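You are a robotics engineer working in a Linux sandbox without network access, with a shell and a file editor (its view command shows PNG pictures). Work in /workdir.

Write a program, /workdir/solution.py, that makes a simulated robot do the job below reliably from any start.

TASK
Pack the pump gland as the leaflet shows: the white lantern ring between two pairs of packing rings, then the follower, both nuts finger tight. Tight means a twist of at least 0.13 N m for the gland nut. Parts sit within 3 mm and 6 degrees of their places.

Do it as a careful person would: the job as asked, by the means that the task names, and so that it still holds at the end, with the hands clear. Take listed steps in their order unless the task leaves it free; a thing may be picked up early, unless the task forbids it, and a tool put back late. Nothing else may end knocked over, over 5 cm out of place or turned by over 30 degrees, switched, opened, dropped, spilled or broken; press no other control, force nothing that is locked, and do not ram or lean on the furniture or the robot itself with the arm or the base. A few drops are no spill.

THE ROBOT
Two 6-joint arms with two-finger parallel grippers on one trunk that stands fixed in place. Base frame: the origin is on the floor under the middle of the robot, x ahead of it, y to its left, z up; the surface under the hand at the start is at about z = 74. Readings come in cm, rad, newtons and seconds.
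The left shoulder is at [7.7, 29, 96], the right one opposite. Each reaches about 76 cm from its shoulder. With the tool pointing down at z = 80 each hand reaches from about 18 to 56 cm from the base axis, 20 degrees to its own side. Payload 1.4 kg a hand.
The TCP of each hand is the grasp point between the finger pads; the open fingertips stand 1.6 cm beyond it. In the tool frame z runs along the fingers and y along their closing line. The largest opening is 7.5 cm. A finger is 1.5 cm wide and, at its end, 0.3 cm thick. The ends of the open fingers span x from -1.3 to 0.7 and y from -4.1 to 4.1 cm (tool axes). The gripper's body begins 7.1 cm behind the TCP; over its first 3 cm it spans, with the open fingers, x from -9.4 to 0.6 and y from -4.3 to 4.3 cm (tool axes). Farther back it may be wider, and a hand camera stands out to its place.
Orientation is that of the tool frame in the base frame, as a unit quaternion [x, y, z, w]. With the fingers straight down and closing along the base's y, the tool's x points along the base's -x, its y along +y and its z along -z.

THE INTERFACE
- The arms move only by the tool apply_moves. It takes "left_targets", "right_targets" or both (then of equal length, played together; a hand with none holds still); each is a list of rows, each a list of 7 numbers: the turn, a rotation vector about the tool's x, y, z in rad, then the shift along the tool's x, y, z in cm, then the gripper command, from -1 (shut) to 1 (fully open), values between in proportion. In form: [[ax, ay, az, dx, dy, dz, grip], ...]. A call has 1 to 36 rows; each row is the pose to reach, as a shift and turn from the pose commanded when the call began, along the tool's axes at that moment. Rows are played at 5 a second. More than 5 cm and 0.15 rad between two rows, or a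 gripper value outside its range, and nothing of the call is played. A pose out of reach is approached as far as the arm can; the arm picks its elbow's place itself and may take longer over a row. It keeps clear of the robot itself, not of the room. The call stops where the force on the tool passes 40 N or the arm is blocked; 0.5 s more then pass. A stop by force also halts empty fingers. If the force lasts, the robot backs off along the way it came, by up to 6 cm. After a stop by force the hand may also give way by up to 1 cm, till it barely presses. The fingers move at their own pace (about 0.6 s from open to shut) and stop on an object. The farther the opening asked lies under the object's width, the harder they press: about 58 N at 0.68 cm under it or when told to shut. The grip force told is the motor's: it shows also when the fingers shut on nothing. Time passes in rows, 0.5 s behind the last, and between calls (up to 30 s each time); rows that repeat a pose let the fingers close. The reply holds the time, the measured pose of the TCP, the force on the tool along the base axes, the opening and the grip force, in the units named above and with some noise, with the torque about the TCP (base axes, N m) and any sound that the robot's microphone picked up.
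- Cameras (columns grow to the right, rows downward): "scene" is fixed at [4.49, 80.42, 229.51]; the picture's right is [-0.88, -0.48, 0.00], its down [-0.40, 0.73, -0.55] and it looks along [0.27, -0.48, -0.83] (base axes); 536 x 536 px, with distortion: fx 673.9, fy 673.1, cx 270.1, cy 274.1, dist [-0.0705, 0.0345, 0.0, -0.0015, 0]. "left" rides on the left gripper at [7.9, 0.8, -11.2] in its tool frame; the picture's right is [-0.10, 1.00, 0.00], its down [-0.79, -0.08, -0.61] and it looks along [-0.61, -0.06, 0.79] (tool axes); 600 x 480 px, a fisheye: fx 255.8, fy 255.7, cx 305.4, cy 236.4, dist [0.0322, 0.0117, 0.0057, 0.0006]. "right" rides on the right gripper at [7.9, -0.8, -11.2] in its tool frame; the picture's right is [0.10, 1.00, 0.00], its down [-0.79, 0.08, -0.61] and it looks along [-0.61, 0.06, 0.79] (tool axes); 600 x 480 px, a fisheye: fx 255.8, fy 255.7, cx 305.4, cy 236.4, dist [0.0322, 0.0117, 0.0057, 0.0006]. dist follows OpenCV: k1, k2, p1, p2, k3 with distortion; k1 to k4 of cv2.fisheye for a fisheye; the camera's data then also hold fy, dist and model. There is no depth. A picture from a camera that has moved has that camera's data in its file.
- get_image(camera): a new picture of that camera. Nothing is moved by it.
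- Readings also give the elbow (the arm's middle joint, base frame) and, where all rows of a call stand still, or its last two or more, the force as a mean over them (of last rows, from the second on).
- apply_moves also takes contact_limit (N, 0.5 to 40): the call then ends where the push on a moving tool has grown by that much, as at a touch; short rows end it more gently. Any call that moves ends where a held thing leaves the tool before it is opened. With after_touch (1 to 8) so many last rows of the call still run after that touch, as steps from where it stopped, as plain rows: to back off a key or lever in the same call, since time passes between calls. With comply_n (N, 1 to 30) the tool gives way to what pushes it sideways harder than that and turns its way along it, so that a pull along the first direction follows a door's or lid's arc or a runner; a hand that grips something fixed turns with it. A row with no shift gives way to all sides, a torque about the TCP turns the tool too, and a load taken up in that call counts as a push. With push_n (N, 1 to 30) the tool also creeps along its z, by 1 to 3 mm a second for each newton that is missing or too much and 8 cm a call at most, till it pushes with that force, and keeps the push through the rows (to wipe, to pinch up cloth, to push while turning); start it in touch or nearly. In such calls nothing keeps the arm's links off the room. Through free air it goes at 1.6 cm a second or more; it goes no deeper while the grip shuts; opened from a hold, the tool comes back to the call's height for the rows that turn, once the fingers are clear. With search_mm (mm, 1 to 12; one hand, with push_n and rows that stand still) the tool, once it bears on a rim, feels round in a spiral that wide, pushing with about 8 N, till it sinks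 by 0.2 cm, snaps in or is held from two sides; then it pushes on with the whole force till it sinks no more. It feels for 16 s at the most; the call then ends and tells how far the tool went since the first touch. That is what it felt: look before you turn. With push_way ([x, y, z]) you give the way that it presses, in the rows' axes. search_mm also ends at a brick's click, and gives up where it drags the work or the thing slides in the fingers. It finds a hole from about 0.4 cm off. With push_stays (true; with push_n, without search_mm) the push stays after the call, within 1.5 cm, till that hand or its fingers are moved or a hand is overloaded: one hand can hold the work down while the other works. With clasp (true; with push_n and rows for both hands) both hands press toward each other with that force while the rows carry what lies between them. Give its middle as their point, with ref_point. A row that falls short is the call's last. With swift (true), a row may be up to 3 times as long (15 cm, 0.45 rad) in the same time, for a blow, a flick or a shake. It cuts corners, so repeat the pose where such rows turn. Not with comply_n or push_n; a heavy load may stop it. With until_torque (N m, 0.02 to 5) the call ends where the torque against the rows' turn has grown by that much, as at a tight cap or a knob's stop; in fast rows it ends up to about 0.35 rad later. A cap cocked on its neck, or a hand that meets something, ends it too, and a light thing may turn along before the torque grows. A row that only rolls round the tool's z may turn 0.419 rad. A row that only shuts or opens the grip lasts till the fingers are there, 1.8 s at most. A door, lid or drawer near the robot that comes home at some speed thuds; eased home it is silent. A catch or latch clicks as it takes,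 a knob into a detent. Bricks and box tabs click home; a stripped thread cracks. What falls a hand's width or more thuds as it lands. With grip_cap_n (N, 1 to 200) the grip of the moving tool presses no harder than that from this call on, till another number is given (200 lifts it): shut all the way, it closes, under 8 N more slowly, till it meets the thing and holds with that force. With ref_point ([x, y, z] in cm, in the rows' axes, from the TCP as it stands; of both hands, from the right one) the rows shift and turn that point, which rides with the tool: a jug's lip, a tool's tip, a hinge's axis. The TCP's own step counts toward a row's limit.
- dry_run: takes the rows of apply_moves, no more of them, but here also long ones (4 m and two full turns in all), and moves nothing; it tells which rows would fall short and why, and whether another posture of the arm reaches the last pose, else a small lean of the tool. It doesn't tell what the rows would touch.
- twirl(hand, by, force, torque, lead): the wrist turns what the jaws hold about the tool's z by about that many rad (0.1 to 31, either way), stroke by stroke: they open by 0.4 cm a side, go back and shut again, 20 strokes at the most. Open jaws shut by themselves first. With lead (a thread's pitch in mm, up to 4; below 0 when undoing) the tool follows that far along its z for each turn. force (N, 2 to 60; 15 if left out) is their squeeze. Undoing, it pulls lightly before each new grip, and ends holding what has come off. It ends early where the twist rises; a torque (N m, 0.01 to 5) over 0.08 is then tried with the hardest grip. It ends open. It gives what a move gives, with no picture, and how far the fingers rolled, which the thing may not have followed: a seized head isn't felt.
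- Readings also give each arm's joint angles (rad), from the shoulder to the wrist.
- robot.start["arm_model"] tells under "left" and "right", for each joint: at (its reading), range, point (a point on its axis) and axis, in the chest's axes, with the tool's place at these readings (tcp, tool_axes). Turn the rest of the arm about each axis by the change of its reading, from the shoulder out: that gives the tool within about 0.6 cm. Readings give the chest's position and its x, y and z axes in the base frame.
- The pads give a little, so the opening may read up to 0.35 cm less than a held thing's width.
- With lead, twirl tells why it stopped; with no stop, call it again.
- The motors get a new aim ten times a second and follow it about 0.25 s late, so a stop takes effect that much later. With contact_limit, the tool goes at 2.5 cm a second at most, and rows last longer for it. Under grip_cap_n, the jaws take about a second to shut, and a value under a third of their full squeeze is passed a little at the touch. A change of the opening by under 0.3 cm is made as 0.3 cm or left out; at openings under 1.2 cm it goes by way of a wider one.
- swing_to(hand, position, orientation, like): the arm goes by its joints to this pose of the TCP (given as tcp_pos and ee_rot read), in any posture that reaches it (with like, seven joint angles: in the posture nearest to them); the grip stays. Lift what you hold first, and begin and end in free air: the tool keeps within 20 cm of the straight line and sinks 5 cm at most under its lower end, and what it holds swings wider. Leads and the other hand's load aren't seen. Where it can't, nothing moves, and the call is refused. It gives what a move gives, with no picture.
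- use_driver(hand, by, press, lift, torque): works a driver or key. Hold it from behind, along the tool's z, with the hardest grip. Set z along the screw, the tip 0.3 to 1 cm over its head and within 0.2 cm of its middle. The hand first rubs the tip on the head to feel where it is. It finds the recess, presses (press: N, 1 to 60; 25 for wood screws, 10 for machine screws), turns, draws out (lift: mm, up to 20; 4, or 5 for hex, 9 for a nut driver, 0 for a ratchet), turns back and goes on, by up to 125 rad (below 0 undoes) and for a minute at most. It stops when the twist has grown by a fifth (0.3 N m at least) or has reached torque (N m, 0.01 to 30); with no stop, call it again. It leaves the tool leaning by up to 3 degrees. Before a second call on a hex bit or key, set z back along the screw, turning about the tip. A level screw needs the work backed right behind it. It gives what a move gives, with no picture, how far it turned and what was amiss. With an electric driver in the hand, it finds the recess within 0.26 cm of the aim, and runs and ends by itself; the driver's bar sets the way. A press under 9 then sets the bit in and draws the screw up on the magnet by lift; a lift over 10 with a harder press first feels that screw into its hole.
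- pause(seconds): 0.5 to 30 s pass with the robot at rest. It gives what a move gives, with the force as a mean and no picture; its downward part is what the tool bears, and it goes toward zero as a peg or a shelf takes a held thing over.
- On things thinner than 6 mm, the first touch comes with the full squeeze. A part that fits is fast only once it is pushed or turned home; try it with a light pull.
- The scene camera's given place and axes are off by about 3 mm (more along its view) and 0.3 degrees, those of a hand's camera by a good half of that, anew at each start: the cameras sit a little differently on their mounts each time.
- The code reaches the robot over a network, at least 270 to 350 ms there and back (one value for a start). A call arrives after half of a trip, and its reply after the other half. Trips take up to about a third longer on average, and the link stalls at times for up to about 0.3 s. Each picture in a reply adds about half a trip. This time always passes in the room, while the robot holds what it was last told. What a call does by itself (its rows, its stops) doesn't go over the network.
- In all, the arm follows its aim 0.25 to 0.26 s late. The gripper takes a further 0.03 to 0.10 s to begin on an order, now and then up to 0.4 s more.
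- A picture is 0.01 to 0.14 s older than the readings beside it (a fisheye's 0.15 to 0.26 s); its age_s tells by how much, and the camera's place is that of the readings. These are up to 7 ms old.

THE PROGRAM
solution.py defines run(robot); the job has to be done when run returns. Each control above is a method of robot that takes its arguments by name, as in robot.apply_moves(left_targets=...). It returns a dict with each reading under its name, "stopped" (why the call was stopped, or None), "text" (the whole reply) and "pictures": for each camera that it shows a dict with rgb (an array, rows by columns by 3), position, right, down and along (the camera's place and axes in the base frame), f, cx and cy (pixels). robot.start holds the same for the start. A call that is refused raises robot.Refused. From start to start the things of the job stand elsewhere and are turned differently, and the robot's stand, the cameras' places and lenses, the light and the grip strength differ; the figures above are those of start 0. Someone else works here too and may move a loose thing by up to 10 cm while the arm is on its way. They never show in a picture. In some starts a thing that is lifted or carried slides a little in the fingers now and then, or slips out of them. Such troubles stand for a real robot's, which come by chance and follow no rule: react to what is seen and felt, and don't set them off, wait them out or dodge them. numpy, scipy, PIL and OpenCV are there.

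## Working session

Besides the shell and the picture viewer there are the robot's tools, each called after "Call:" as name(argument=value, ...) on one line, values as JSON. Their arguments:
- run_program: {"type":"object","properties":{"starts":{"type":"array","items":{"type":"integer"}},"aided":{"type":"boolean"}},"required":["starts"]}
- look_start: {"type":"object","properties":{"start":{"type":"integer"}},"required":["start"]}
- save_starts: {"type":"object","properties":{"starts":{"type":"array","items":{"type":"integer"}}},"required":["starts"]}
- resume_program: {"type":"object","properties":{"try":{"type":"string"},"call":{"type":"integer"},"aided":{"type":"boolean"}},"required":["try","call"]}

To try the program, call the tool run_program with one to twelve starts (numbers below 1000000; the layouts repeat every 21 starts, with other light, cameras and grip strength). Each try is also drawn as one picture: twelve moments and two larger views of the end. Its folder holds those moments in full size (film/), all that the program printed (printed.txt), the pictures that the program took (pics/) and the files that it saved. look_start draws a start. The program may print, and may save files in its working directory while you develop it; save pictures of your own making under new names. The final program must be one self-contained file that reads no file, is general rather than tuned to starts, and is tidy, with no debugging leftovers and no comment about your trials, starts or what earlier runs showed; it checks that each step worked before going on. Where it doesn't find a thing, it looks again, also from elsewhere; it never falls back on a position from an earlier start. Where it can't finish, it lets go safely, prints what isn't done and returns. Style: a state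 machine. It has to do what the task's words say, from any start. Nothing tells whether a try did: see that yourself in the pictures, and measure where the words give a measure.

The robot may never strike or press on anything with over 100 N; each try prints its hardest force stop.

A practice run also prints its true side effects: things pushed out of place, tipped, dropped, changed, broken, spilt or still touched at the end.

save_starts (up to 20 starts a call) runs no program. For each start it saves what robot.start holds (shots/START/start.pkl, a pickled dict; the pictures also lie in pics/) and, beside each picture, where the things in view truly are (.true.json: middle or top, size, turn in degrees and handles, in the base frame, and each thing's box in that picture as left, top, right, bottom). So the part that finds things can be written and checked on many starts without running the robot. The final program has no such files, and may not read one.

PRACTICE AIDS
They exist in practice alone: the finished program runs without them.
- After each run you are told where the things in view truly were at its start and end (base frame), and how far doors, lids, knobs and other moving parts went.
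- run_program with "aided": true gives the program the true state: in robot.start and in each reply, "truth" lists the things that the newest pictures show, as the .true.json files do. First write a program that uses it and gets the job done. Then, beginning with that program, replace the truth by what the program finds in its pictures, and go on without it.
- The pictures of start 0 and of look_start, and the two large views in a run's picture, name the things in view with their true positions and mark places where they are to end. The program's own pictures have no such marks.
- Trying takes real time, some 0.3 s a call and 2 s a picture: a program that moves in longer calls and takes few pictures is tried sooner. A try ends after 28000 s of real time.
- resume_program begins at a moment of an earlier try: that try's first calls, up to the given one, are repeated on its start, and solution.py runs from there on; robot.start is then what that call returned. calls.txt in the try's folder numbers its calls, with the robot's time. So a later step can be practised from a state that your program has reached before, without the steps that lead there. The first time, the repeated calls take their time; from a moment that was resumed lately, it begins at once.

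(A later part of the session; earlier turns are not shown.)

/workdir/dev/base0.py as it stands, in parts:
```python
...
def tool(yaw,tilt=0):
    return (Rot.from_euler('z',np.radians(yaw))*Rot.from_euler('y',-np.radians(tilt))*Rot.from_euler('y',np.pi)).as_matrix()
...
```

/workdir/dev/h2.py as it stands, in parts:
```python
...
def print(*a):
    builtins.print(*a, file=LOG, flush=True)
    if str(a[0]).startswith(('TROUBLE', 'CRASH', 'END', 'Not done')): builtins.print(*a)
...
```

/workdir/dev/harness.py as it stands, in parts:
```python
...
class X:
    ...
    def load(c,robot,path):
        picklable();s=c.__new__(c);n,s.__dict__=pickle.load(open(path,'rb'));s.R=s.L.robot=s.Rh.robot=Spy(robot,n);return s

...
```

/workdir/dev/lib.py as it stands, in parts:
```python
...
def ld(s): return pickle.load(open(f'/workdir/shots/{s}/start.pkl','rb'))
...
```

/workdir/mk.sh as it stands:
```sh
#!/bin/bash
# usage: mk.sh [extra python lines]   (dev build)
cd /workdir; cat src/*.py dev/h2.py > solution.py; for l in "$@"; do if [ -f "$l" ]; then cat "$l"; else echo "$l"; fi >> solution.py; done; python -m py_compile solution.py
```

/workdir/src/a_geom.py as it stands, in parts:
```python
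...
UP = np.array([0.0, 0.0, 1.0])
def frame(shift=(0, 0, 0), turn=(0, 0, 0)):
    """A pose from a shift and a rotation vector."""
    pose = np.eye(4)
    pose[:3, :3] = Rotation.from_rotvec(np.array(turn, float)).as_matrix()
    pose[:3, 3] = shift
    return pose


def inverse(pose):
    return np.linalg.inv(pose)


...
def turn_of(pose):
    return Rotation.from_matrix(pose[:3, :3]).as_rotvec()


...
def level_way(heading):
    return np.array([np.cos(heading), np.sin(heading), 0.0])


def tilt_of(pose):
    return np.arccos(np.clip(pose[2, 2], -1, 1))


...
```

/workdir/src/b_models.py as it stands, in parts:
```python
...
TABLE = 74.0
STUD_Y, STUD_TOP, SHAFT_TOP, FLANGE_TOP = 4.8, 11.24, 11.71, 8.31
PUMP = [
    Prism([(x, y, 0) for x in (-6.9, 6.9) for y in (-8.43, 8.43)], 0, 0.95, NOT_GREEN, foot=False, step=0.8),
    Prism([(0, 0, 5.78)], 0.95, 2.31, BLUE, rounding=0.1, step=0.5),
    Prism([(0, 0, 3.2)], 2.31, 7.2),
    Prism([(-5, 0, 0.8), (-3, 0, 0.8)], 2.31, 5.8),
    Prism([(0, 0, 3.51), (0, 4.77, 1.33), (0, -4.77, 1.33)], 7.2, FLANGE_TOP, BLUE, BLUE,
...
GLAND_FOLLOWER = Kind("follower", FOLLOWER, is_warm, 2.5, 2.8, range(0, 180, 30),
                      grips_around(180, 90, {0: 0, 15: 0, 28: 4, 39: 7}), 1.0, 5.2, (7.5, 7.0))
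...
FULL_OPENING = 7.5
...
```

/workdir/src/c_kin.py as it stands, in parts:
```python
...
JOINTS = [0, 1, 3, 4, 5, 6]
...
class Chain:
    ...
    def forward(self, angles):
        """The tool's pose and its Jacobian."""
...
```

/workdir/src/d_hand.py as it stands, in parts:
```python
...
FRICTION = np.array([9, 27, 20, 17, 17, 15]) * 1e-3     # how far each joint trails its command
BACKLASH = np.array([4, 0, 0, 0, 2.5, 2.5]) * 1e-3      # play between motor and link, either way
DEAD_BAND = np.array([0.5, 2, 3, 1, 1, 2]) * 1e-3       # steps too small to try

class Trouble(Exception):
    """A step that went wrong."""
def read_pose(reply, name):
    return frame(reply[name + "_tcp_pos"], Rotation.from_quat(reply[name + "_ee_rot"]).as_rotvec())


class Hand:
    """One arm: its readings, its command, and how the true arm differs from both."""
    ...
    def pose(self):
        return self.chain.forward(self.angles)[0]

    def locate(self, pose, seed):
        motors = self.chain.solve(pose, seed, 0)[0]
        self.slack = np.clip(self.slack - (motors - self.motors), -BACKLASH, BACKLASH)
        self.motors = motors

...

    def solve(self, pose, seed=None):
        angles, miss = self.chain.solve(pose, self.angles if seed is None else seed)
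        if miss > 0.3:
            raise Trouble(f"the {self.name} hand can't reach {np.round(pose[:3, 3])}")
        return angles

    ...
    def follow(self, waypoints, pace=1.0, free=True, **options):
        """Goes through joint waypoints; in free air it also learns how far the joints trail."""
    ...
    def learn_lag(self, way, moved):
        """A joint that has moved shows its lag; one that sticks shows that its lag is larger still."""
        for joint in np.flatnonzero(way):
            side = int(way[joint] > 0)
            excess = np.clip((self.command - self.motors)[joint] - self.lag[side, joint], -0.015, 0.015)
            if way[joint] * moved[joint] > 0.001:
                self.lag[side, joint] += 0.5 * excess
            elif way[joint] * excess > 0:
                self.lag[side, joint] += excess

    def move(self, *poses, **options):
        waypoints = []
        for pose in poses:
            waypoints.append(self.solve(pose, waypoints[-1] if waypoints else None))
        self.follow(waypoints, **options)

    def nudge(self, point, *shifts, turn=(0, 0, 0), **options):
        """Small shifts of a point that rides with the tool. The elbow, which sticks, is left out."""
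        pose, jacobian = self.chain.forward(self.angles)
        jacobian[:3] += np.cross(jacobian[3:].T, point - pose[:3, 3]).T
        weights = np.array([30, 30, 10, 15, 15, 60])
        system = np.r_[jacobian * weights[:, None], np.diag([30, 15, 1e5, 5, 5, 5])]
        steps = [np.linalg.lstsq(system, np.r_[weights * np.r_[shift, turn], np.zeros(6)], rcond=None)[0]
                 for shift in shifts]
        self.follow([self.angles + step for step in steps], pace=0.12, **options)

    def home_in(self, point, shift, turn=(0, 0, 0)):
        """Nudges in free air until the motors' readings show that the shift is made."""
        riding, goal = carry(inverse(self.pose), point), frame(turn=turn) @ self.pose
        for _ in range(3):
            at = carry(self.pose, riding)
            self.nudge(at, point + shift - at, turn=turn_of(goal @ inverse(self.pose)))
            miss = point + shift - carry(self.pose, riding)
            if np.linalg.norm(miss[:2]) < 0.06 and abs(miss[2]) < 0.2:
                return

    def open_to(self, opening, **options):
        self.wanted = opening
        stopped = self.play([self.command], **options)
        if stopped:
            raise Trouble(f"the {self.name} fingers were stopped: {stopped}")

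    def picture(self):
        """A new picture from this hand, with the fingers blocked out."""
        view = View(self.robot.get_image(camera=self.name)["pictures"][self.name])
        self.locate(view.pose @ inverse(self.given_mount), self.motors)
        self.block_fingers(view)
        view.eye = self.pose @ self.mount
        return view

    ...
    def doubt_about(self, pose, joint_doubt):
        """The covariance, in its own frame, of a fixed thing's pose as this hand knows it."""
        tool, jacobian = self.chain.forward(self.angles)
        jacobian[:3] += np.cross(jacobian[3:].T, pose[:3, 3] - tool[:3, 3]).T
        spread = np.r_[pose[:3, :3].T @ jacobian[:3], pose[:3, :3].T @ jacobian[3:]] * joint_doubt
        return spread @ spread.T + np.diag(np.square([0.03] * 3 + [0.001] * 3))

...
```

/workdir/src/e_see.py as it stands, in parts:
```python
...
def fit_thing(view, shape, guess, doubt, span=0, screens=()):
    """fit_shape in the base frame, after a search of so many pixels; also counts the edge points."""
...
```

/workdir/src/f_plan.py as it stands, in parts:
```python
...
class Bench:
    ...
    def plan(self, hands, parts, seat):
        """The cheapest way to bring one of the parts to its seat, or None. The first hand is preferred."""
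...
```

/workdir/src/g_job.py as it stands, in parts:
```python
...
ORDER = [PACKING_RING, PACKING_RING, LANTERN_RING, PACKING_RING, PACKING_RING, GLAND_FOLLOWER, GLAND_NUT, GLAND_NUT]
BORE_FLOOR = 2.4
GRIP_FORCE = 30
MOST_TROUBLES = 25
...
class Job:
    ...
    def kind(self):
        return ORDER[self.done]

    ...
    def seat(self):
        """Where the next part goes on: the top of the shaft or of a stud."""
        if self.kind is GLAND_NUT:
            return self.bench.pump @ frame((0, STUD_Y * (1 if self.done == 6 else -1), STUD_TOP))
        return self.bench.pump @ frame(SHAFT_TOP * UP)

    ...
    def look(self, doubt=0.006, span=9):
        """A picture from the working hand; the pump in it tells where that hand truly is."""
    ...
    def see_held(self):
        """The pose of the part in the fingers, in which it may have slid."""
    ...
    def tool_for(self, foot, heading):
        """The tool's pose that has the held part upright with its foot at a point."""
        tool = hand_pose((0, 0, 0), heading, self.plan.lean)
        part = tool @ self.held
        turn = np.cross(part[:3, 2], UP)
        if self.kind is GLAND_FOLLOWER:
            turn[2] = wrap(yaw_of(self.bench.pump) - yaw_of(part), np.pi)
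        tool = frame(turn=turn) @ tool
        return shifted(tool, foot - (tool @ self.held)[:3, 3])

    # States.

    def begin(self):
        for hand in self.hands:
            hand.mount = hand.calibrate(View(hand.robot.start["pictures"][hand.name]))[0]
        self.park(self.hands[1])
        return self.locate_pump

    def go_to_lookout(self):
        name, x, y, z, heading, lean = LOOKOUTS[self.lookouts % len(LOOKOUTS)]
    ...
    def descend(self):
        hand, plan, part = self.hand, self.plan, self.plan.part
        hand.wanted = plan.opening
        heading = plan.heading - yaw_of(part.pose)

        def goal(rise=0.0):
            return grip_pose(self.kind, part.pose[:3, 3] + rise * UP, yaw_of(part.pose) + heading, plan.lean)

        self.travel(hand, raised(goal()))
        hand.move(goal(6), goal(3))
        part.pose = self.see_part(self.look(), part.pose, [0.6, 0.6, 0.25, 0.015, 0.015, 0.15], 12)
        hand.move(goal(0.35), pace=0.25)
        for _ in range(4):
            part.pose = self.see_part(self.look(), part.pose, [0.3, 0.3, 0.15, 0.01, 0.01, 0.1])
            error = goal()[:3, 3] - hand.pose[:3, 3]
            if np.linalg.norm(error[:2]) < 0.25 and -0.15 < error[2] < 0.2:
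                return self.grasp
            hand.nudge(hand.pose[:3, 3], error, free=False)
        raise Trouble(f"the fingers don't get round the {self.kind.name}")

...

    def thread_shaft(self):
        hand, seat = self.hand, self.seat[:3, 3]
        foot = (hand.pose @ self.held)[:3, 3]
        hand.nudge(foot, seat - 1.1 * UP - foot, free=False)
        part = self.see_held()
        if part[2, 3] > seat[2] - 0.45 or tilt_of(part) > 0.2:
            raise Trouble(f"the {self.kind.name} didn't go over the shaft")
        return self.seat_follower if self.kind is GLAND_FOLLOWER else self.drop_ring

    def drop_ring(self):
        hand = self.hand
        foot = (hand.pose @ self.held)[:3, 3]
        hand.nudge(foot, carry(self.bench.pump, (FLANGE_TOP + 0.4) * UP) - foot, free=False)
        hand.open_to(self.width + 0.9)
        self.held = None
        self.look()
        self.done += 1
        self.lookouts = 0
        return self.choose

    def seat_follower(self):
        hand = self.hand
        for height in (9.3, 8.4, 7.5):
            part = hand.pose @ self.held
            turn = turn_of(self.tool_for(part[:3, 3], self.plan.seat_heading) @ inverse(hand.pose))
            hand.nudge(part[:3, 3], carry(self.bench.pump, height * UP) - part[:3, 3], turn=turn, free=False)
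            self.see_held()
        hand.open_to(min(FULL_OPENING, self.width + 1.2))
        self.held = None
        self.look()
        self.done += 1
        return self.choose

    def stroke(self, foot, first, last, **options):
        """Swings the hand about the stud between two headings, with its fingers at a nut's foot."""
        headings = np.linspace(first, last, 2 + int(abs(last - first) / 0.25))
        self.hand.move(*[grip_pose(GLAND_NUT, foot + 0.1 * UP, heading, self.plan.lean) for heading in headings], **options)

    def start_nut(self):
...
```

```bash
cd /workdir && cat > tmp/j3.py <<'E'
exec(open('/workdir/dev/lib.py').read())
def dumpj(run,s,name,lo,hi):
    log=pickle.load(open(f'runs/{run}/log.pkl','rb'))
    class R: start=ld(s)
    h=Hand(R,name);aim=read_pose(R.start,name);last=h.motors;A=[];B=[]
    I=lambda x:' '.join('%4d'%v for v in np.rint(1000*x))
    for n,nm,kw,rep in log:
        if name+'_targets' not in kw: continue
        q=np.array(rep[name+'_joint angles'])[JOINTS];r=kw[name+'_targets'][-1]
        aim=aim@frame(r[3:6],r[:3]);c=h.chain.solve(aim,q,0)[0]
        J=h.chain.forward(q)[1];tau=-J.T@np.r_[np.array(rep[name+'_force'])/100,rep[name+'_wrist_torque']]
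        A.append(c-q);B.append(tau)
        if lo<=n<=hi: print(n,'moved',I(q-last),'| trail',I(c-q),'| tau',I(tau/10))
        last=q
    A,B=np.array(A),np.array(B)
    print('k',[np.polyfit(A[:,j],B[:,j],1).round(2).tolist() for j in range(6)],'res',[round(1000*np.std(A[:,j]-np.polyval(np.polyfit(B[:,j],A[:,j],1),B[:,j])),1) for j in range(6)])
dumpj('012_start1',1,'left',18,31);dumpj('012_start3',3,'left',18,33);dumpj('012_start19',19,'right',0,0);dumpj('012_start6',6,'left',0,0)
E
python tmp/j3.py
```

```text
18 moved  210  431 -1466 1052   28   27 | trail    3  -23   -4  -18   12    9 | tau   23   52  148  139   -5   10
20 moved  -18    7    5  -17   -9  -18 | trail   -4   29   -3  -27  -14   -8 | tau  -72   40  -67  -99   16   -9
21 moved    7    9   -2   -9   -3   12 | trail    8   23   -1  -20  -18   14 | tau   11   -1  -91 -104   -5    3
22 moved    2   -2    6    4   -4    4 | trail    7    1   -4   17  -16   11 | tau   83  -18  -40  -34  -29    9
24 moved    4    0   -2   -2   -3   -7 | trail    6   -1    2    1  -17  -14 | tau   56   -3  -19  -18  -20   -4
25 moved   -9    0    2    5    1    0 | trail   -8    2   -5   19   -1   -1 | tau  -36 -160 -193 -133    9   -5
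26 moved    0    0   -9   -2    2    0 | trail   -9    3    3  -19   -1   -2 | tau  -37  -39  -94  -89   11   -1
28 moved    2    5    0    5    0   -2 | trail   -2   24    1   17    1   -1 | tau  -13  -26 -129 -129    7   -4
30 moved    0   18    0  -10    0    2 | trail   -1   34    2  -22    1   -3 | tau  -37  152   54  -19   14  -10
k [[55.61, 0.05], [8.78, 0.16], [111.08, -0.26], [-20.83, -0.48], [0.27, -0.01], [7.98, 0.02]] res [np.float64(3.6), np.float64(19.5), np.float64(5.5), np.float64(14.9), np.float64(11.5), np.float64(5.8)]
18 moved  442  478 -1601 1108  -17   -5 | trail   -3    6    1  -16  -13   -9 | tau    1  201  236  165   -2   -5
20 moved  -14   33   -3   -8   14   -4 | trail   -9   34   -1  -21   16  -10 | tau  -46   78  -19  -68   20   -3
21 moved    0   14   -4    1   -2    0 | trail  -11   26    5  -25    1    0 | tau    9  -78 -200 -197   -3   -4
22 moved   -2   -2    2   -1   -2    7 | trail  -12    1    1   -2    1   12 | tau  -52    2  -22  -26   10    3
24 moved  -12    0   -2   -7    4   -5 | trail   -9  -24   -2  -25   20  -12 | tau  -63  -80  -77  -51   24  -13
25 moved    0   -2    4  -14   -9    2 | trail   -1  -23   -6  -13  -14   16 | tau   -3   94  188  168   -8    3
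26 moved    1    0    0    1   -2    5 | trail    0    1   -3   24  -13   13 | tau  -21  100  141  115    2    4
28 moved    2    0   -2   16    0    0 | trail   -2  -23   -3   16  -17    0 | tau    9  -80   -5   41   -7    3
29 moved    0    0    0   -2   -7    0 | trail    0   -1    2  -27  -14   -1 | tau  -31  -16  -61  -67   -2   -4
30 moved   -5    0    0  -12    9    0 | trail   -9  -23   -3  -20   17    0 | tau  -48  -44   45   73   17   -1
32 moved    3   13    0  -16    0    0 | trail   -3   42   -5  -13    0    0 | tau   -4  186   95   10    1    1
k [[34.96, -0.05], [13.91, 0.32], [68.59, 0.3], [18.81, 0.44], [6.46, 0.07], [4.84, -0.01]] res [np.float64(4.7), np.float64(20.5), np.float64(8.0), np.float64(13.5), np.float64(10.6), np.float64(6.5)]
k [[29.78, 0.01], [19.07, 0.32], [79.47, -0.26], [16.72, 0.19], [4.91, -0.03], [5.56, 0.01]] res [np.float64(5.8), np.float64(16.8), np.float64(6.3), np.float64(16.0), np.float64(12.8), np.float64(5.5)]
k [[26.56, -0.03], [4.52, 0.66], [67.26, -0.09], [-12.54, -0.14], [2.38, 0.0], [5.23, -0.01]] res [np.float64(4.6), np.float64(20.9), np.float64(9.4), np.float64(16.6), np.float64(9.6), np.float64(6.3)]
```

```bash
cd /workdir && sed -n '/== descend done 2/,$p' runs/012_start6/dev.txt | cut -c1-200; grep -A12 "== thread_shaft" runs/012_start6/dev.txt | cut -c1-200 | grep -v want
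```

```text
== descend done 2 call 56 t 107 left lantern ring cost 9.1 at [65.31 16.28 73.91] head -16 lean 42 open 6.2 seat -40
   #57 t111 l rows 9 F [11.2, -2.9, 0.7] T [0.06, 0.11, 0.1] w 6.19 0.1  
      want [-4, -18, -1, -1, -18, -33] miss [1, -9, -8, 6, -1, -7] trail [-4, -41, 14, -17, -13, -19] lag [[-5, -38, -20, -20, -13, -16], [5, 38, 17, 18, 15, 16]]
   #58 t113 l rows 8 F [-0.2, 0.1, 2.0] T [-0.04, 0.12, 0.08] w 6.19 0.1  
      want [1, 132, 232, -375, -1, -7] miss [0, -20, 20, -13, -1, 0] trail [4, 18, 34, -34, -3, -16] lag [[-5, -38, -20, -27, -13, -16], [5, 31, 25, 18, 15, 16]]
   @59 pump 0.69/71 jump [ 0.12 -0.28  0.24] off [  1  26 -47  30 -21  -8] corner [10.81 26.57  2.89]
      part 0.86/121 [11.02 26.54 -0.11] tilt [-0.3  0.1] yaw -0.5 inhand [2.58 0.03 3.98] TRUE [64.9, 16.8, 74.7] -111.0 0
   #60 t116 l rows 6 F [-1.0, -0.6, 3.6] T [0.03, 0.11, -0.09] w 6.19 0.1  
      want [0, 44, 17, -66, 2, 3] miss [0, -5, 8, -7, 0, 1] trail [2, 24, 30, -34, 14, 16] lag [[-5, -38, -20, -30, -13, -16], [5, 27, 28, 18, 14, 16]]
   @61 pump 0.60/60 jump [ 0.02 -0.07  0.08] off [  2  25 -48  30 -22  -8] corner [10.82 26.53  0.51]
      part 0.85/121 [11.01 26.52 -0.03] tilt [-0.6  0.1] yaw -0.4 inhand [0.97 0.05 2.13] TRUE [64.9, 16.8, 74.7] -111.0 0
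   #62 t119 l rows 4 F [-2.6, 1.0, 3.0] T [0.05, 0.09, 0.0] w 6.19 0.1  
      want [-1, 5, 0, -4, 0, -1] miss [0, 1, 1, 10, 0, -1] trail [-5, 29, 1, -20, 3, 3] lag [[-5, -38, -20, -30, -13, -16], [5, 27, 28, 18, 14, 16]]
   @63 pump 0.69/55 jump [0.03 0.09 0.  ] off [  0  25 -48  30 -21  -8] corner [11.06 26.6   0.56]
      part 0.88/121 [11.05 26.49 -0.03] tilt [-0.8  0.3] yaw -0.4 inhand [ 1.14 -0.11  2.05] TRUE [64.9, 16.8, 74.7] -111.0 0
   #64 t121 l rows 4 F [-0.6, 0.5, 2.8] T [-0.02, -0.03, -0.04] w 6.19 0.1  
      want [1, 4, 0, 5, 0, 2] miss [1, 2, 3, 2, 0, 2] trail [6, 28, 3, 19, 0, 0] lag [[-5, -38, -20, -30, -13, -16], [5, 27, 28, 18, 14, 16]]
   @65 pump 0.67/57 jump [-0.01  0.01 -0.02] off [  0  26 -48  30 -22  -8] corner [11.   26.59  0.52]
      part 0.85/121 [11.04 26.55 -0.04] tilt [-0.7  0.3] yaw -0.5 inhand [ 1.09 -0.02  2.05] TRUE [64.9, 16.8, 74.7] -111.0 0
   #66 t123 l rows 4 F [-0.6, 0.1, 2.7] T [-0.02, -0.07, -0.02] w 6.19 0.1  
      want [0, 4, 0, 3, 0, 0] miss [0, 0, 5, -1, 0, 0] trail [1, 26, 5, 17, -2, 2] lag [[-5, -38, -20, -30, -13, -16], [5, 27, 28, 18, 14, 16]]
   @67 pump 0.68/57 jump [-0.01 -0.   -0.02] off [  0  26 -48  30 -23  -8] corner [10.97 26.59  0.45]
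      part 0.80/121 [11.06 26.54 -0.07] tilt [-0.8  0.4] yaw -0.6 inhand [ 1.02 -0.02  2.06] TRUE [64.9, 16.8, 74.7] -111.0 0
   #68 t126 l rows 4 F [-2.9, 0.4, 2.8] T [0.01, 0.06, -0.03] w 6.19 0.0  
      want [0, 4, 0, 1, 0, 0] miss [0, 1, 3, -1, 0, 0] trail [0, 27, 3, -1, -2, 2] lag [[-5, -38, -20, -30, -13, -16], [5, 27, 28, 18, 14, 16]]
TROUBLE descend 2 68 the fingers don't get round the lantern ring
END done 2 t 125.5 pump (array([ 54.17, -10.42]), np.float64(-0.5))
== thread_shaft done 0 call 27 t 54
   #28 t57 l rows 7 F [-3.2, 2.6, 1.3] T [0.04, 0.09, 0.01] w 4.32 29.2  
   @29 pump 0.82/265 jump [0.07 0.01 0.1 ] off [ -8  22 -29  20 -23 -20] corner [-0.01  0.03 11.08]
      part 0.94/65 [ 0.09 -0.07 10.71] tilt [ 1.1 -0.2] yaw -9.3 inhand [ 0.88 -0.    1.97] TRUE [54.0, -10.0, 85.3] -98.0 2
== drop_ring done 0 call 29 t 57
   #30 t60 l rows 8 F [-3.9, 4.0, 1.0] T [0.06, 0.08, 0.01] w 4.32 30.0  
   #31 t62 l rows 2 F [0.0, -0.5, -0.7] T [0.03, 0.0, -0.01] w 5.21 0.1  
   @32 pump 0.71/284 jump [ 0.01 -0.   -0.1 ] off [ -8  25 -32  22 -23 -21] corner [-0.05  0.06  9.12]
== choose done 1 call 32 t 62
== approach done 1 call 32 t 62
   #33 t67 l rows 16 F [5.8, -3.7, -0.1] T [0.02, 0.08, 0.13] w 6.22 0.1  
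--
== thread_shaft done 1 call 49 t 94
   #50 t97 l rows 7 F [0.8, -0.5, 3.5] T [0.08, 0.09, 0.0] w 4.3 29.6  
   @51 pump 0.81/278 jump [-0.03 -0.02 -0.02] off [ -9  27 -38  27 -27 -22] corner [ 0.01 -0.05 11.03]
      part 0.90/67 [ 0.11 -0.13 10.65] tilt [0.3 0.3] yaw -9.4 inhand [0.9  0.   1.97] TRUE [54.0, -10.0, 85.2] -112.0 1
== drop_ring done 1 call 51 t 97
   #52 t100 l rows 8 F [-1.8, 1.3, 2.4] T [0.06, 0.09, -0.02] w 4.3 29.9  
   #53 t102 l rows 2 F [1.1, -1.5, 2.3] T [0.11, 0.04, 0.02] w 5.18 0.2  
   @54 pump 0.79/288 jump [-0.02 -0.    0.01] off [ -8  27 -39  28 -26 -22] corner [ 0.09 -0.13  9.23]
== choose done 2 call 54 t 102
== approach done 2 call 54 t 102
   #55 t107 l rows 17 F [12.9, -3.6, 1.6] T [0.05, 0.07, 0.1] w 6.19 0.1  
```

```bash
cd /workdir && python - <<'E'
p='src/d_hand.py';s=open(p).read()
a=s.index("    def locate(");b=s.index("    def solve(")
s=s[:a]+'''    def locate(self, motors):
        self.slack = np.clip(self.slack - (motors - self.motors), -BACKLASH, BACKLASH)
        self.motors = motors

    def note(self, reply):
        self.reply = reply
        self.opening = reply[self.name + "_gripper_width"]
        self.locate(np.array(reply[self.name + "_joint angles"])[JOINTS])

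'''+s[b:]
s=s.replace("self.locate(view.pose @ inverse(self.given_mount), self.motors)","self.locate(self.chain.solve(view.pose @ inverse(self.given_mount), self.motors, 0)[0])")
s=s.replace("[0.03] * 3 + [0.001] * 3","[0.08] * 3 + [0.001] * 3")
s=s.replace("DEAD_BAND = np.array([0.5, 2, 3, 1, 1, 2])","DEAD_BAND = np.array([0.7, 2, 3, 1.3, 1.3, 2])")
s=s.replace('''    def nudge(self, point, *shifts, turn=(0, 0, 0), **options):
        """Small shifts of a point that rides with the tool. The elbow, which sticks, is left out."""''','''    def nudge(self, point, *steps, **options):
        """Small steps (shift, turn) of a point that rides with the tool. The elbow, which sticks, is left out."""''')
s=s.replace('''        steps = [np.linalg.lstsq(system, np.r_[weights * np.r_[shift, turn], np.zeros(6)], rcond=None)[0]
                 for shift in shifts]
        self.follow([self.angles + step for step in steps], pace=0.12, **options)
''','''        goals = [np.r_[weights * np.r_[step, np.zeros(6 - len(step))], np.zeros(6)] for step in steps]
        self.follow([self.angles + np.linalg.lstsq(system, goal, rcond=None)[0] for goal in goals], pace=0.12, **options)
''')
s=s.replace("self.nudge(at, point + shift - at, turn=turn_of(goal @ inverse(self.pose)))","self.nudge(at, np.r_[point + shift - at, turn_of(goal @ inverse(self.pose))])")
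s=s.replace("""            elif way[joint] * excess > 0:
                self.lag[side, joint] += excess
""","""            elif way[joint] * excess > 0:
                self.lag[side, joint] += excess
        self.lag = np.clip(self.lag, -1.7 * FRICTION, 1.7 * FRICTION)
""")
open(p,'w').write(s)

p='src/g_job.py';s=open(p).read()
s=s.replace("""            if np.linalg.norm(error[:2]) < 0.25 and -0.15 < error[2] < 0.2:
                return self.grasp
            hand.nudge(hand.pose[:3, 3], error, free=False)""","""            if np.linalg.norm(error[:2]) < 0.25 and -self.kind.grip_height < error[2] < 0.2:
                return self.grasp
            hand.home_in(hand.pose[:3, 3], error)""")
s=s.replace("-self.kind.grip_height < error[2]","-0.2 * min(self.kind.height, 1.5) < error[2]")
a=s.index("    def thread_shaft(");b=s.index("    def stroke(")
s=s[:a]+'''    def thread_shaft(self):
        self.work_down(SHAFT_TOP - 0.6, 1.0)
        return self.thread_studs if self.kind is GLAND_FOLLOWER else self.drop_ring

    def drop_ring(self):
        hand = self.hand
        hand.move(self.tool_for(self.on_axis(FLANGE_TOP + 0.3), self.plan.seat_heading), pace=0.2, free=False)
        hand.open_to(self.width + 0.9)
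        self.held = None
        return self.check_ring

    def check_ring(self):
        view = self.look()
        fit = fit_thing(view, self.kind.shape, frame(self.on_axis(FLANGE_TOP + 0.1)), [0.05, 0.05, 0.4, 0.03, 0.03, 0.01], 5, [(PUMP, self.bench.pump)])
        print("      MOUTH %.2f/%d" % (fit.share, fit.count), fit.pose[2, 3] - TABLE, [(t['name'][0], t['centre'][2]) for t in view.truth if 'ring' in t['name'] and t['centre'][2] > 75])
        self.done += 1
        self.lookouts = 0
        return self.choose

    def thread_studs(self):
        hand = self.hand
        hand.move(self.tool_for(self.on_axis(STUD_TOP - FOLLOWER_NECK + 0.4), self.plan.seat_heading), pace=0.2, free=False)
        self.see_held()
        self.work_down(STUD_TOP - FOLLOWER_NECK - 0.5, 0.9, 0.1, 0.05)
        return self.seat_follower

    def seat_follower(self):
        hand = self.hand
        hand.move(self.tool_for(self.on_axis(STACK_TOP - 0.8), self.plan.seat_heading), pace=0.2, free=False)
        if self.see_held()[2, 3] > TABLE + STACK_TOP + 0.2:
            self.work_down(STACK_TOP + 0.2, 1.5, 0.15, 0.03)
        hand.open_to(min(FULL_OPENING, self.width + 1.2))
        self.held = None
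        self.look()
        self.done += 1
        return self.choose

'''+s[b:]
s=s.replace('''    # States.
''','''    def on_axis(self, height):
        return self.seat[:3, 3] * (1, 1, 0) + (TABLE + height) * UP

    def work_down(self, height, press, scrub=0.2, twist=0.0):
        """Presses the held part down the seat's axis past a height, with a wiggle where it catches."""
        hand = self.hand
        for attempt in range(4):
            foot = (hand.pose @ self.held)[:3, 3]
            turn = turn_of(self.tool_for(foot, self.plan.seat_heading) @ inverse(hand.pose))
            step = np.r_[self.on_axis(height - press) - foot, turn]
            wiggle = [np.r_[scrub * level_way(self.plan.seat_heading + way), 0, 0, twist * np.cos(way)]
                      for way in np.pi * np.array([0, 1, 0.5, 1.5])] if attempt else []
            hand.nudge(foot, step, *[step + (0.7 + 0.3 * attempt) * aside for aside in wiggle], step, free=False)
            part = self.see_held()
            if part[2, 3] < TABLE + height and tilt_of(part) < 0.2:
                return
        raise Trouble(f"the {self.kind.name} doesn't go down")

    # States.
''')
s=s.replace("BORE_FLOOR = 2.4\n","STACK_TOP, FOLLOWER_NECK = 7.8, 1.62\n")
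open(p,'w').write(s)
E
./mk.sh "STOP_ON_TROUBLE=True"
```

```text
(no output)
```

Call:
run_program(starts=[1,3,6,19], aided=true)

```text
start 1: the program ran to its end; ended at 29 s after 11 calls; force stops 0; side effects: none; picture: runs/013_start1/film.png
truly, at the start (base frame, cm): packing ring middle [46.4, 2.6, 74.5], turned -64.0 degrees; packing ring middle [43.0, 10.2, 74.5], turned -92.0 degrees; lantern ring middle [57.3, 14.7, 74.7], turned -71.0 degrees; packing ring middle [64.5, 12.5, 74.5], turned -74.0 degrees; packing ring middle [49.1, 21.6, 74.5], turned -57.0 degrees; gland follower middle [58.0, -32.4, 75.3], turned -116.0 degrees; gland nut middle [45.9, -23.5, 74.5], turned -65.0 degrees; gland nut middle [40.0, -39.8, 74.5], turned -52.0 degrees
truly, at the end (base frame, cm): packing ring middle [46.4, 2.6, 74.5], turned -64.0 degrees; packing ring middle [49.2, 8.6, 74.5], turned -89.0 degrees; lantern ring middle [57.3, 14.7, 74.7], turned -71.0 degrees; packing ring middle [64.5, 12.5, 74.5], turned -74.0 degrees; packing ring middle [49.1, 21.6, 74.5], turned -57.0 degrees; gland follower middle [58.0, -32.4, 75.3], turned -116.0 degrees; gland nut middle [45.9, -23.5, 74.5], turned -65.0 degrees; gland nut middle [40.0, -39.8, 74.5], turned -52.0 degrees
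TROUBLE descend 0 11 the packing ring isn't where it should be
END done 0 t 28.1 pump (array([53.96, -9.67]), np.float64(0.6))

start 3: the program ran to its end; ended at 283 s after 163 calls; force stops 0; side effects: gl follower is still touched; picture: runs/013_start3/film.png
truly, at the start (base frame, cm): packing ring middle [46.0, 3.8, 74.5], turned -67.0 degrees; packing ring middle [43.2, 19.6, 74.5], turned -119.0 degrees; lantern ring middle [56.3, 10.5, 74.7], turned -79.0 degrees; packing ring middle [63.5, 1.7, 74.5], turned -88.0 degrees; packing ring middle [55.8, 20.0, 74.5], turned -61.0 degrees; gland follower middle [64.2, -34.6, 75.3], turned -83.0 degrees; gland nut middle [48.5, -20.6, 74.5], turned -125.0 degrees; gland nut middle [41.2, -35.9, 74.5], turned -62.0 degrees
truly, at the end (base frame, cm): packing ring middle [54.0, -9.9, 81.3], turned -98.0 degrees; gland follower middle [64.5, -34.6, 75.3], turned -60.0 degrees; gland nut middle [48.5, -20.6, 74.5], turned -125.0 degrees; gland nut middle [41.2, -35.9, 74.5], turned -62.0 degrees; leaflet middle [79.5, -19.1, 87.3], turned -91.0 degrees
TROUBLE grasp 5 163 the follower isn't where it should be
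END done 5 t 281.9 pump (array([ 53.71, -10.57]), np.float64(-1.9))

start 6: the program ran to its end; ended at 122 s after 67 calls; force stops 0; side effects: gl ring1 is still touched; picture: runs/013_start6/film.png
truly, at the start (base frame, cm): packing ring middle [47.7, 7.3, 74.5], turned -102.0 degrees; packing ring middle [41.2, 14.7, 74.5], turned -90.0 degrees; lantern ring middle [64.9, 16.8, 74.7], turned -111.0 degrees; packing ring middle [54.3, 11.1, 74.5], turned -88.0 degrees; packing ring middle [55.9, 23.1, 74.5], turned -75.0 degrees; gland follower middle [65.8, -26.2, 75.3], turned -80.0 degrees; gland nut middle [46.0, -33.7, 74.5], turned -71.0 degrees; gland nut middle [50.9, -34.4, 74.5], turned -101.0 degrees
truly, at the end (base frame, cm): packing ring middle [54.3, -10.2, 86.0], turned -112.0 degrees; lantern ring middle [64.9, 16.8, 74.7], turned -111.0 degrees; packing ring middle [54.3, 11.1, 74.5], turned -88.0 degrees; packing ring middle [55.9, 23.1, 74.5], turned -75.0 degrees; gland follower middle [65.8, -26.2, 75.3], turned -80.0 degrees; gland nut middle [46.0, -33.7, 74.5], turned -71.0 degrees; gland nut middle [50.9, -34.4, 74.5], turned -101.0 degrees; leaflet middle [81.7, -1.6, 87.3], turned -91.0 degrees
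TROUBLE thread_shaft 1 67 the packing ring doesn't go down
END done 1 t 121.7 pump (array([ 54.19, -10.44]), np.float64(-0.5))

start 19: the program ran to its end; ended at 322 s after 183 calls; force stops 0; side effects: gl follower is still touched; picture: runs/013_start19/film.png
truly, at the start (base frame, cm): packing ring middle [51.1, -0.7, 74.5], turned -86.0 degrees; packing ring middle [39.2, 0.9, 74.5], turned -124.0 degrees; lantern ring middle [45.6, -7.5, 74.7], turned -103.0 degrees; packing ring middle [62.6, 1.3, 74.5], turned -102.0 degrees; packing ring middle [44.4, 9.9, 74.5], turned -113.0 degrees; gland follower middle [58.9, -41.3, 75.3], turned -81.0 degrees; gland nut middle [55.9, -30.5, 74.5], turned -117.0 degrees; gland nut middle [41.6, -37.2, 74.5], turned -86.0 degrees
truly, at the end (base frame, cm): packing ring middle [54.0, -20.0, 77.9], turned -106.0 degrees; packing ring middle [54.0, -20.0, 76.9], turned -159.0 degrees; lantern ring middle [54.0, -20.0, 79.1], turned -151.0 degrees; packing ring middle [54.0, -20.0, 81.3], turned -120.0 degrees; packing ring middle [54.0, -20.0, 80.3], turned -146.0 degrees; gland follower middle [53.9, -20.0, 86.6], turned -91.0 degrees; gland nut middle [55.9, -30.5, 74.5], turned -117.0 degrees; gland nut middle [41.6, -37.2, 74.5], turned -86.0 degrees; leaflet middle [80.2, -17.0, 87.3], turned -84.0 degrees
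TROUBLE align 5 183 the follower can't be lined up
END done 5 t 321.7 pump (array([ 53.78, -19.69]), np.float64(0.7))
```

```bash
cd /workdir && cat > dev/lg.sh <<'E'
#!/bin/bash
# lg.sh run pattern [n lines] [-w]
if [ "$4" = "-w" ]; then sed -n "/$2/,\$p" /workdir/runs/$1/dev.txt | head -${3:-40} | cut -c1-190; else sed -n "/$2/,\$p" /workdir/runs/$1/dev.txt | grep -v "^      want" | head -${3:-40} | sed 's/ off \[[^]]*\]//; s/ T \[[^]]*\]//'| cut -c1-170; fi
E
chmod +x dev/lg.sh; dev/lg.sh 013_start6 "== align done 1" 70 -w | tail -42; grep MOUTH runs/013_*/dev.txt
```

```text
      want [-5, 41, 0, -2, 4, -3] miss [-2, 6, -6, 13, -8, -3] trail [-7, 29, -6, -15, 9, -15] lag [[-6, -29, -21, -22, -12, -14], [5, 26, 20, 16, 12, 19]]
   #49 t93 l rows 4 F [-0.4, 0.0, 1.1] T [-0.03, -0.03, 0.1] w 4.3 29.3  
      want [-3, 4, 0, 6, -9, -3] miss [-2, 2, -2, 4, -5, -3] trail [-8, 27, -2, 19, -16, -16] lag [[-7, -29, -21, -22, -14, -16], [5, 27, 20, 18, 12, 19]]
   #50 t95 l rows 4 F [1.3, -2.9, -0.6] T [-0.05, -0.07, 0.1] w 4.3 29.6  
      want [-2, 1, 0, 2, -6, -2] miss [0, 3, 0, 0, -1, 0] trail [-7, 2, 0, 18, -15, -16] lag [[-7, -29, -21, -22, -15, -16], [5, 27, 20, 18, 12, 19]]
   @51 pump 0.86/293 jump [0.13 0.08 0.04] off [-10  30 -42  29 -25 -21] corner [-0.02  0.23 12.67]
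      part 0.75/67 [ 0.17  0.09 12.41] tilt [ 0.5 -0.5] yaw -9.3 inhand [0.74 0.01 1.95] TRUE [54.1, -9.8, 87.0] -112.0 1
   #52 t97 l rows 4 F [-2.5, 2.5, 1.9] T [0.04, -0.08, 0.05] w 4.3 29.9  
      want [2, 4, 0, 2, -4, -1] miss [-1, -2, 8, -4, -1, -1] trail [3, 23, 8, 14, -15, 0] lag [[-7, -29, -21, -22, -15, -16], [4, 25, 20, 16, 12, 19]]
   #53 t99 l rows 4 F [-8.6, 7.3, -2.1] T [-0.04, -0.01, 0.03] w 4.3 29.9  
      want [0, 1, 0, 3, 1, -2] miss [0, 1, 3, -13, 1, 1] trail [1, 0, 3, 1, -2, -15] lag [[-7, -29, -21, -22, -15, -16], [4, 25, 20, 9, 12, 19]]
   #54 t100 l rows 4 F [-6.3, 5.6, -0.4] T [0.02, 0.08, 0.0] w 4.3 29.1  
      want [0, 2, 0, -11, 1, 1] miss [0, -5, 2, -4, 1, 1] trail [0, 20, 2, -25, 0, -2] lag [[-7, -29, -21, -23, -15, -16], [4, 22, 20, 9, 12, 19]]
   @55 pump 0.84/282 jump [-0.12 -0.09  0.1 ] off [ -8  28 -43  32 -26 -22] corner [-0.4   0.08 12.3 ]
      part 0.71/70 [-0.21 -0.06 12.04] tilt [ 0.6 -0.7] yaw -10.0 inhand [0.74 0.01 1.96] TRUE [53.7, -10.0, 86.6] -113.0 2
   #56 t103 l rows 4 F [-7.1, 5.1, -1.8] T [0.0, 0.11, -0.03] w 4.3 29.6  
      want [-2, -1, 0, -5, 2, 2] miss [4, -5, 9, -10, 2, 2] trail [-3, -4, 9, -33, 16, 2] lag [[-5, -29, -21, -29, -15, -16], [4, 22, 20, 9, 14, 19]]
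   #57 t104 l rows 4 F [-7.0, 5.5, -1.4] T [0.14, -0.03, -0.01] w 4.3 29.1  
      want [2, -1, 0, -3, -3, 4] miss [2, -1, 2, -3, -1, -3] trail [7, 0, 2, -31, -15, 14] lag [[-5, -29, -21, -29, -15, -16], [6, 22, 20, 9, 14, 17]]
   #58 t106 l rows 4 F [-1.8, 0.4, -1.1] T [-0.01, 0.01, 0.06] w 4.3 29.6  
      want [2, 0, 0, -1, -1, -3] miss [-1, 0, 0, -1, -1, 1] trail [5, 0, 0, 0, -2, -14] lag [[-5, -29, -21, -29, -15, -15], [5, 22, 20, 9, 14, 17]]
   @59 pump 0.86/285 jump [ 0.04 -0.02 -0.1 ] off [ -7  33 -47  33 -24 -21] corner [-0.26  0.11 12.38]
      part 0.71/68 [-0.06 -0.04 12.11] tilt [ 1.  -0.6] yaw -9.7 inhand [0.73 0.01 1.96] TRUE [53.8, -10.0, 86.7] -112.0 2
== thread_shaft done 1 call 59 t 106
   #60 t109 l rows 8 F [0.1, 0.3, 5.2] T [0.08, 0.19, -0.05] w 4.3 29.5  
      want [0, 36, 0, -16, 2, -2] miss [0, 16, 8, 8, 0, -2] trail [1, 38, 8, -21, 14, -1] lag [[-5, -29, -21, -29, -15, -15], [5, 22, 20, 9, 14, 17]]
   @61 pump 0.83/281 jump [-0.01  0.01  0.11] off [ -7  31 -48  35 -25 -22] corner [ 0.15 -0.19 11.92]
      part 0.85/66 [ 0.35 -0.34 11.65] tilt [ 0.9 -0.7] yaw -9.7 inhand [0.73 0.01 1.97] TRUE [54.3, -10.3, 86.2] -112.0 2
   #62 t113 l rows 13 F [-10.4, 8.5, 2.0] T [-0.04, 0.13, -0.01] w 4.3 29.7  
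      want [0, 23, 0, 11, 1, -1] miss [0, 17, 9, 6, -1, -1] trail [-8, 39, 9, -23, 14, -14] lag [[-5, -29, -21, -29, -15, -15], [5, 22, 20, 9, 14, 17]]
   @63 pump 0.84/280 jump [-0.   -0.01  0.07] off [ -7  30 -48  35 -25 -22] corner [ 0.16 -0.16 11.84]
      part 0.98/57 [ 0.35 -0.32 11.57] tilt [ 2.8 -2.2] yaw -9.6 inhand [0.75 0.   1.96] TRUE [54.3, -10.2, 86.1] -112.0 4
   #64 t118 l rows 14 F [-5.7, 3.8, 3.3] T [0.03, 0.08, 0.06] w 4.3 29.2  
      want [0, 21, 0, 11, 0, -2] miss [0, 15, 12, 2, 0, -2] trail [-7, 37, 12, -27, 1, -17] lag [[-5, -29, -21, -29, -15, -15], [5, 22, 20, 9, 14, 17]]
   @65 pump 0.83/281 jump [ 0.02  0.02 -0.03] off [ -8  31 -49  36 -25 -22] corner [ 0.18 -0.15 11.76]
      part 0.97/58 [ 0.36 -0.3  11.49] tilt [ 4.6 -3.6] yaw -9.5 inhand [ 0.75 -0.    1.96] TRUE [54.3, -10.2, 86.1] -112.0 6
   #66 t122 l rows 13 F [-10.0, 8.1, 2.3] T [-0.09, 0.02, 0.03] w 4.3 29.2  
      want [1, 20, 0, 11, 1, -2] miss [1, 14, 2, 12, 0, -1] trail [-7, 37, 2, -17, 15, -16] lag [[-5, -29, -21, -29, -15, -15], [5, 22, 20, 9, 14, 17]]
   @67 pump 0.84/282 jump [ 0.01 -0.03  0.03] off [ -7  32 -52  37 -25 -23] corner [ 0.2  -0.15 11.65]
      part 0.90/59 [ 0.38 -0.3  11.37] tilt [ 7.4 -6.2] yaw -9.3 inhand [ 0.76 -0.    1.96] TRUE [54.3, -10.2, 86.0] -112.0 10
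TROUBLE thread_shaft 1 67 the packing ring doesn't go down
END done 1 t 121.7 pump (array([ 54.19, -10.44]), np.float64(-0.5))
runs/013_start19/dev.txt:      MOUTH 0.23/35 8.11239785588947 [('p', 76.9)]
runs/013_start19/dev.txt:      MOUTH 0.23/38 8.145668881423731 [('p', 77.9), ('p', 76.9)]
runs/013_start19/dev.txt:      MOUTH 0.16/49 8.200144401772562 [('p', 77.9), ('p', 76.9), ('l', 79.1)]
runs/013_start19/dev.txt:      MOUTH 0.26/38 8.14598962451852 [('p', 77.9), ('p', 76.9), ('l', 79.1), ('p', 80.3)]
runs/013_start19/dev.txt:      MOUTH 0.08/26 8.255127085909066 [('p', 77.9), ('p', 76.9), ('l', 79.1), ('p', 81.3), ('p', 80.3)]
runs/013_start3/dev.txt:      MOUTH 0.17/29 7.9896048786759195 [('p', 76.9)]
runs/013_start3/dev.txt:      MOUTH 0.32/56 8.321135033832775 [('p', 82.8), ('p', 76.9)]
runs/013_start3/dev.txt:      MOUTH 0.20/50 8.194280361611519 [('p', 77.9), ('p', 76.9), ('l', 79.1)]
runs/013_start3/dev.txt:      MOUTH 0.14/28 7.980404595187139 [('p', 77.9), ('p', 76.9), ('l', 79.1), ('p', 80.3)]
runs/013_start3/dev.txt:      MOUTH 0.30/20 8.167705043873852 [('p', 77.9), ('p', 76.9), ('l', 79.1), ('p', 81.3), ('p', 80.3)]
runs/013_start6/dev.txt:      MOUTH 0.16/33 8.177240615173957 [('p', 76.9)]
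```

```bash
cd /workdir && dev/lg.sh 013_start3 "== descend done 5" 30; dev/lg.sh 013_start19 "== descend done 5" 70
```

```text
== descend done 5 call 156 t 270 right follower cost 18.1 at [ 63.51 -35.82  74.07] head -46 lean 42 open 7.5 seat 307
   #157 t274 r rows 8 F [-9.5, 0.3, -0.9] w 7.5 0.0  
   #158 t277 r rows 7 F [0.1, 1.2, 2.8] w 7.5 0.0  
   @159 pump 0.00/0 jump [0. 0. 0.] corner [ 10.23 -24.76   3.89]
      part 0.89/243 [ 10.46 -24.77  -0.09] tilt [0.3 0.1] yaw 7.7 inhand [3.28 0.17 4.68] TRUE [64.2, -34.6, 75.3] -83.0 0
   #160 t279 r rows 6 F [0.3, 0.2, 2.3] w 7.5 0.1  
   @161 pump 0.00/0 jump [0. 0. 0.] corner [  9.99 -24.51   0.97]
      part 0.82/250 [ 10.38 -24.64  -0.16] tilt [-0.   0.2] yaw 7.9 inhand [1.22 0.18 2.69] TRUE [64.2, -34.6, 75.3] -83.0 0
== grasp done 5 call 161 t 279
   #162 t282 r rows 2 F [-0.9, -1.0, 4.4] w 5.18 27.8  
   @163 pump 0.00/0 jump [0. 0. 0.] corner [ 10.22 -24.29   1.  ]
      part 0.24/251 [ 10.57 -24.56  -0.1 ] tilt [0.5 0. ] yaw 10.2 inhand [1.17 0.04 2.71] TRUE [64.5, -34.6, 75.3] -60.0 0
TROUBLE grasp 5 163 the follower isn't where it should be
END done 5 t 281.9 pump (array([ 53.71, -10.57]), np.float64(-1.9))
== descend done 5 call 141 t 251 right follower cost 12.6 at [ 58.8  -40.99  73.87] head -52 lean 35 open 7.5 seat 299
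   #142 t255 r rows 8 F [-11.3, 0.1, -1.6] w 7.48 0.0  
   #143 t258 r rows 7 F [-1.3, 0.7, 3.2] w 7.48 0.0  
   @144 pump 0.00/4 jump [0. 0. 0.] corner [  4.56 -21.12   3.75]
      part 0.83/238 [  4.63 -21.33   0.13] tilt [ 0.5 -0. ] yaw 9.3 inhand [ 2.66 -0.05  4.69] TRUE [58.9, -41.3, 75.3] -81.0 0
   #145 t260 r rows 6 F [1.0, 0.5, 3.1] w 7.48 0.1  
   @146 pump 0.00/4 jump [0. 0. 0.] corner [  4.56 -21.13   1.44]
      part 0.76/242 [  4.63 -21.17   0.18] tilt [ 0.8 -0.1] yaw 9.7 inhand [1.41 0.04 2.68] TRUE [58.9, -41.3, 75.3] -81.0 0
== grasp done 5 call 146 t 260
   #147 t263 r rows 2 F [-1.4, 1.7, 4.4] w 5.18 29.3  
   @148 pump 0.00/4 jump [0. 0. 0.] corner [  4.51 -21.1    1.33]
      part 0.74/221 [  4.57 -21.23   0.17] tilt [1.4 0.3] yaw 21.0 inhand [ 1.31 -0.02  2.63] TRUE [58.9, -41.3, 75.3] -70.0 0
== align done 5 call 148 t 263
   #149 t269 r rows 18 F [7.5, 2.4, -1.8] w 5.18 28.9  
   @150 pump 0.82/239 jump [-0.13  0.18 -0.2 ] corner [-0.59  1.09 13.81]
      part 0.72/221 [-0.55  0.93 12.62] tilt [ 0.8 -0.6] yaw 0.5 inhand [ 1.29 -0.01  2.67] TRUE [53.5, -19.1, 87.8] -90.0 1
   #151 t271 r rows 4 F [7.8, 5.1, -2.6] w 5.18 29.3  
   @152 pump 0.90/246 jump [ 0.05 -0.17 -0.02] corner [-0.31  0.02 13.27]
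      part 0.74/220 [-0.24 -0.17 12.07] tilt [ 0.6 -0.3] yaw -0.1 inhand [ 1.27 -0.    2.7 ] TRUE [53.8, -20.2, 87.3] -91.0 1
   #153 t274 r rows 4 F [-7.8, -3.7, -4.6] w 5.18 29.1  
   #154 t276 r rows 5 F [1.1, 0.3, -4.3] w 5.18 28.9  
   #155 t278 r rows 5 F [6.2, 2.9, -1.8] w 5.18 29.3  
   @156 pump 0.87/235 jump [-0.07 -0.03 -0.01] corner [-0.25  0.25 12.97]
      part 0.78/220 [-0.18  0.06 11.77] tilt [ 0.  -0.4] yaw -0.3 inhand [1.27 0.   2.7 ] TRUE [53.8, -20.0, 87.0] -91.0 1
   #157 t280 r rows 4 F [8.3, 4.0, -2.1] w 5.18 28.9  
   #158 t282 r rows 4 F [9.4, 3.9, -1.5] w 5.18 29.3  
   #159 t284 r rows 5 F [7.0, 4.2, -2.5] w 5.18 29.5  
   @160 pump 0.87/232 jump [ 0.02  0.01 -0.  ] corner [-0.19  0.28 12.85]
      part 0.76/220 [-0.11  0.08 11.65] tilt [-0.1 -0.4] yaw 0.0 inhand [1.27 0.   2.7 ] TRUE [53.9, -20.0, 86.9] -90.0 1
   #161 t286 r rows 5 F [3.6, 1.7, -5.5] w 5.18 29.1  
   #162 t288 r rows 4 F [7.3, 3.4, -3.7] w 5.18 29.9  
   #163 t290 r rows 4 F [5.9, 2.9, -4.2] w 5.18 29.1  
   @164 pump 0.86/233 jump [-0.01 -0.   -0.  ] corner [-0.21  0.27 12.89]
      part 0.77/220 [-0.13  0.09 11.69] tilt [-0.1 -0.5] yaw 0.1 inhand [1.27 0.01 2.69] TRUE [53.9, -20.0, 86.9] -90.0 1
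   #165 t292 r rows 5 F [6.6, 3.2, -2.7] w 5.18 29.0  
   #166 t294 r rows 4 F [5.2, 2.6, -4.1] w 5.18 28.8  
   #167 t296 r rows 4 F [9.5, 3.8, -3.1] w 5.18 28.7  
   @168 pump 0.88/233 jump [ 0.01  0.   -0.04] corner [-0.21  0.26 12.79]
      part 0.73/220 [-0.13  0.09 11.6 ] tilt [-0.3 -0.5] yaw -0.2 inhand [1.28 0.01 2.69] TRUE [53.9, -20.0, 86.8] -91.0 1
   #169 t298 r rows 5 F [3.2, 2.2, -3.8] w 5.18 29.7  
   #170 t300 r rows 5 F [9.6, 3.6, -2.9] w 5.18 29.4  
   #171 t302 r rows 5 F [10.4, 5.5, -3.6] w 5.18 28.5  
   @172 pump 0.87/229 jump [ 0.05 -0.    0.  ] corner [-0.16  0.21 12.57]
      part 0.75/220 [-0.08  0.04 11.38] tilt [-0.5 -0.5] yaw -0.1 inhand [1.28 0.01 2.69] TRUE [53.9, -20.0, 86.6] -91.0 1
   #173 t305 r rows 5 F [4.2, 0.8, -4.8] w 5.18 29.3  
   #174 t307 r rows 5 F [12.0, 5.4, -3.3] w 5.18 28.5  
   #175 t309 r rows 5 F [10.2, 4.4, -4.9] w 5.18 29.2  
   @176 pump 0.84/228 jump [ 0.14  0.07 -0.03] corner [-0.16  0.21 12.48]
      part 0.76/220 [-0.07  0.03 11.28] tilt [-0.6 -0.3] yaw -0.2 inhand [1.27 0.01 2.7 ] TRUE [53.9, -20.0, 86.5] -91.0 1
   #177 t311 r rows 5 F [6.2, 3.3, -5.8] w 5.18 29.1  
   #178 t313 r rows 5 F [12.8, 5.8, -3.8] w 5.18 29.0  
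   #179 t315 r rows 5 F [7.0, 3.6, -5.0] w 5.18 29.5  
   @180 pump 0.87/228 jump [ 0.01 -0.    0.03] corner [-0.16  0.21 12.52]
      part 0.74/220 [-0.07  0.03 11.32] tilt [-0.7 -0.4] yaw -0.1 inhand [1.28 0.01 2.7 ] TRUE [53.9, -20.0, 86.6] -91.0 2
   #181 t318 r rows 5 F [7.0, 2.7, -4.7] w 5.18 28.6  
   #182 t320 r rows 5 F [5.6, 2.7, -5.5] w 5.18 29.1  
   #183 t322 r rows 5 F [13.0, 6.0, -2.7] w 5.18 28.9  
TROUBLE align 5 183 the follower can't be lined up
END done 5 t 321.7 pump (array([ 53.78, -19.69]), np.float64(0.7))
```

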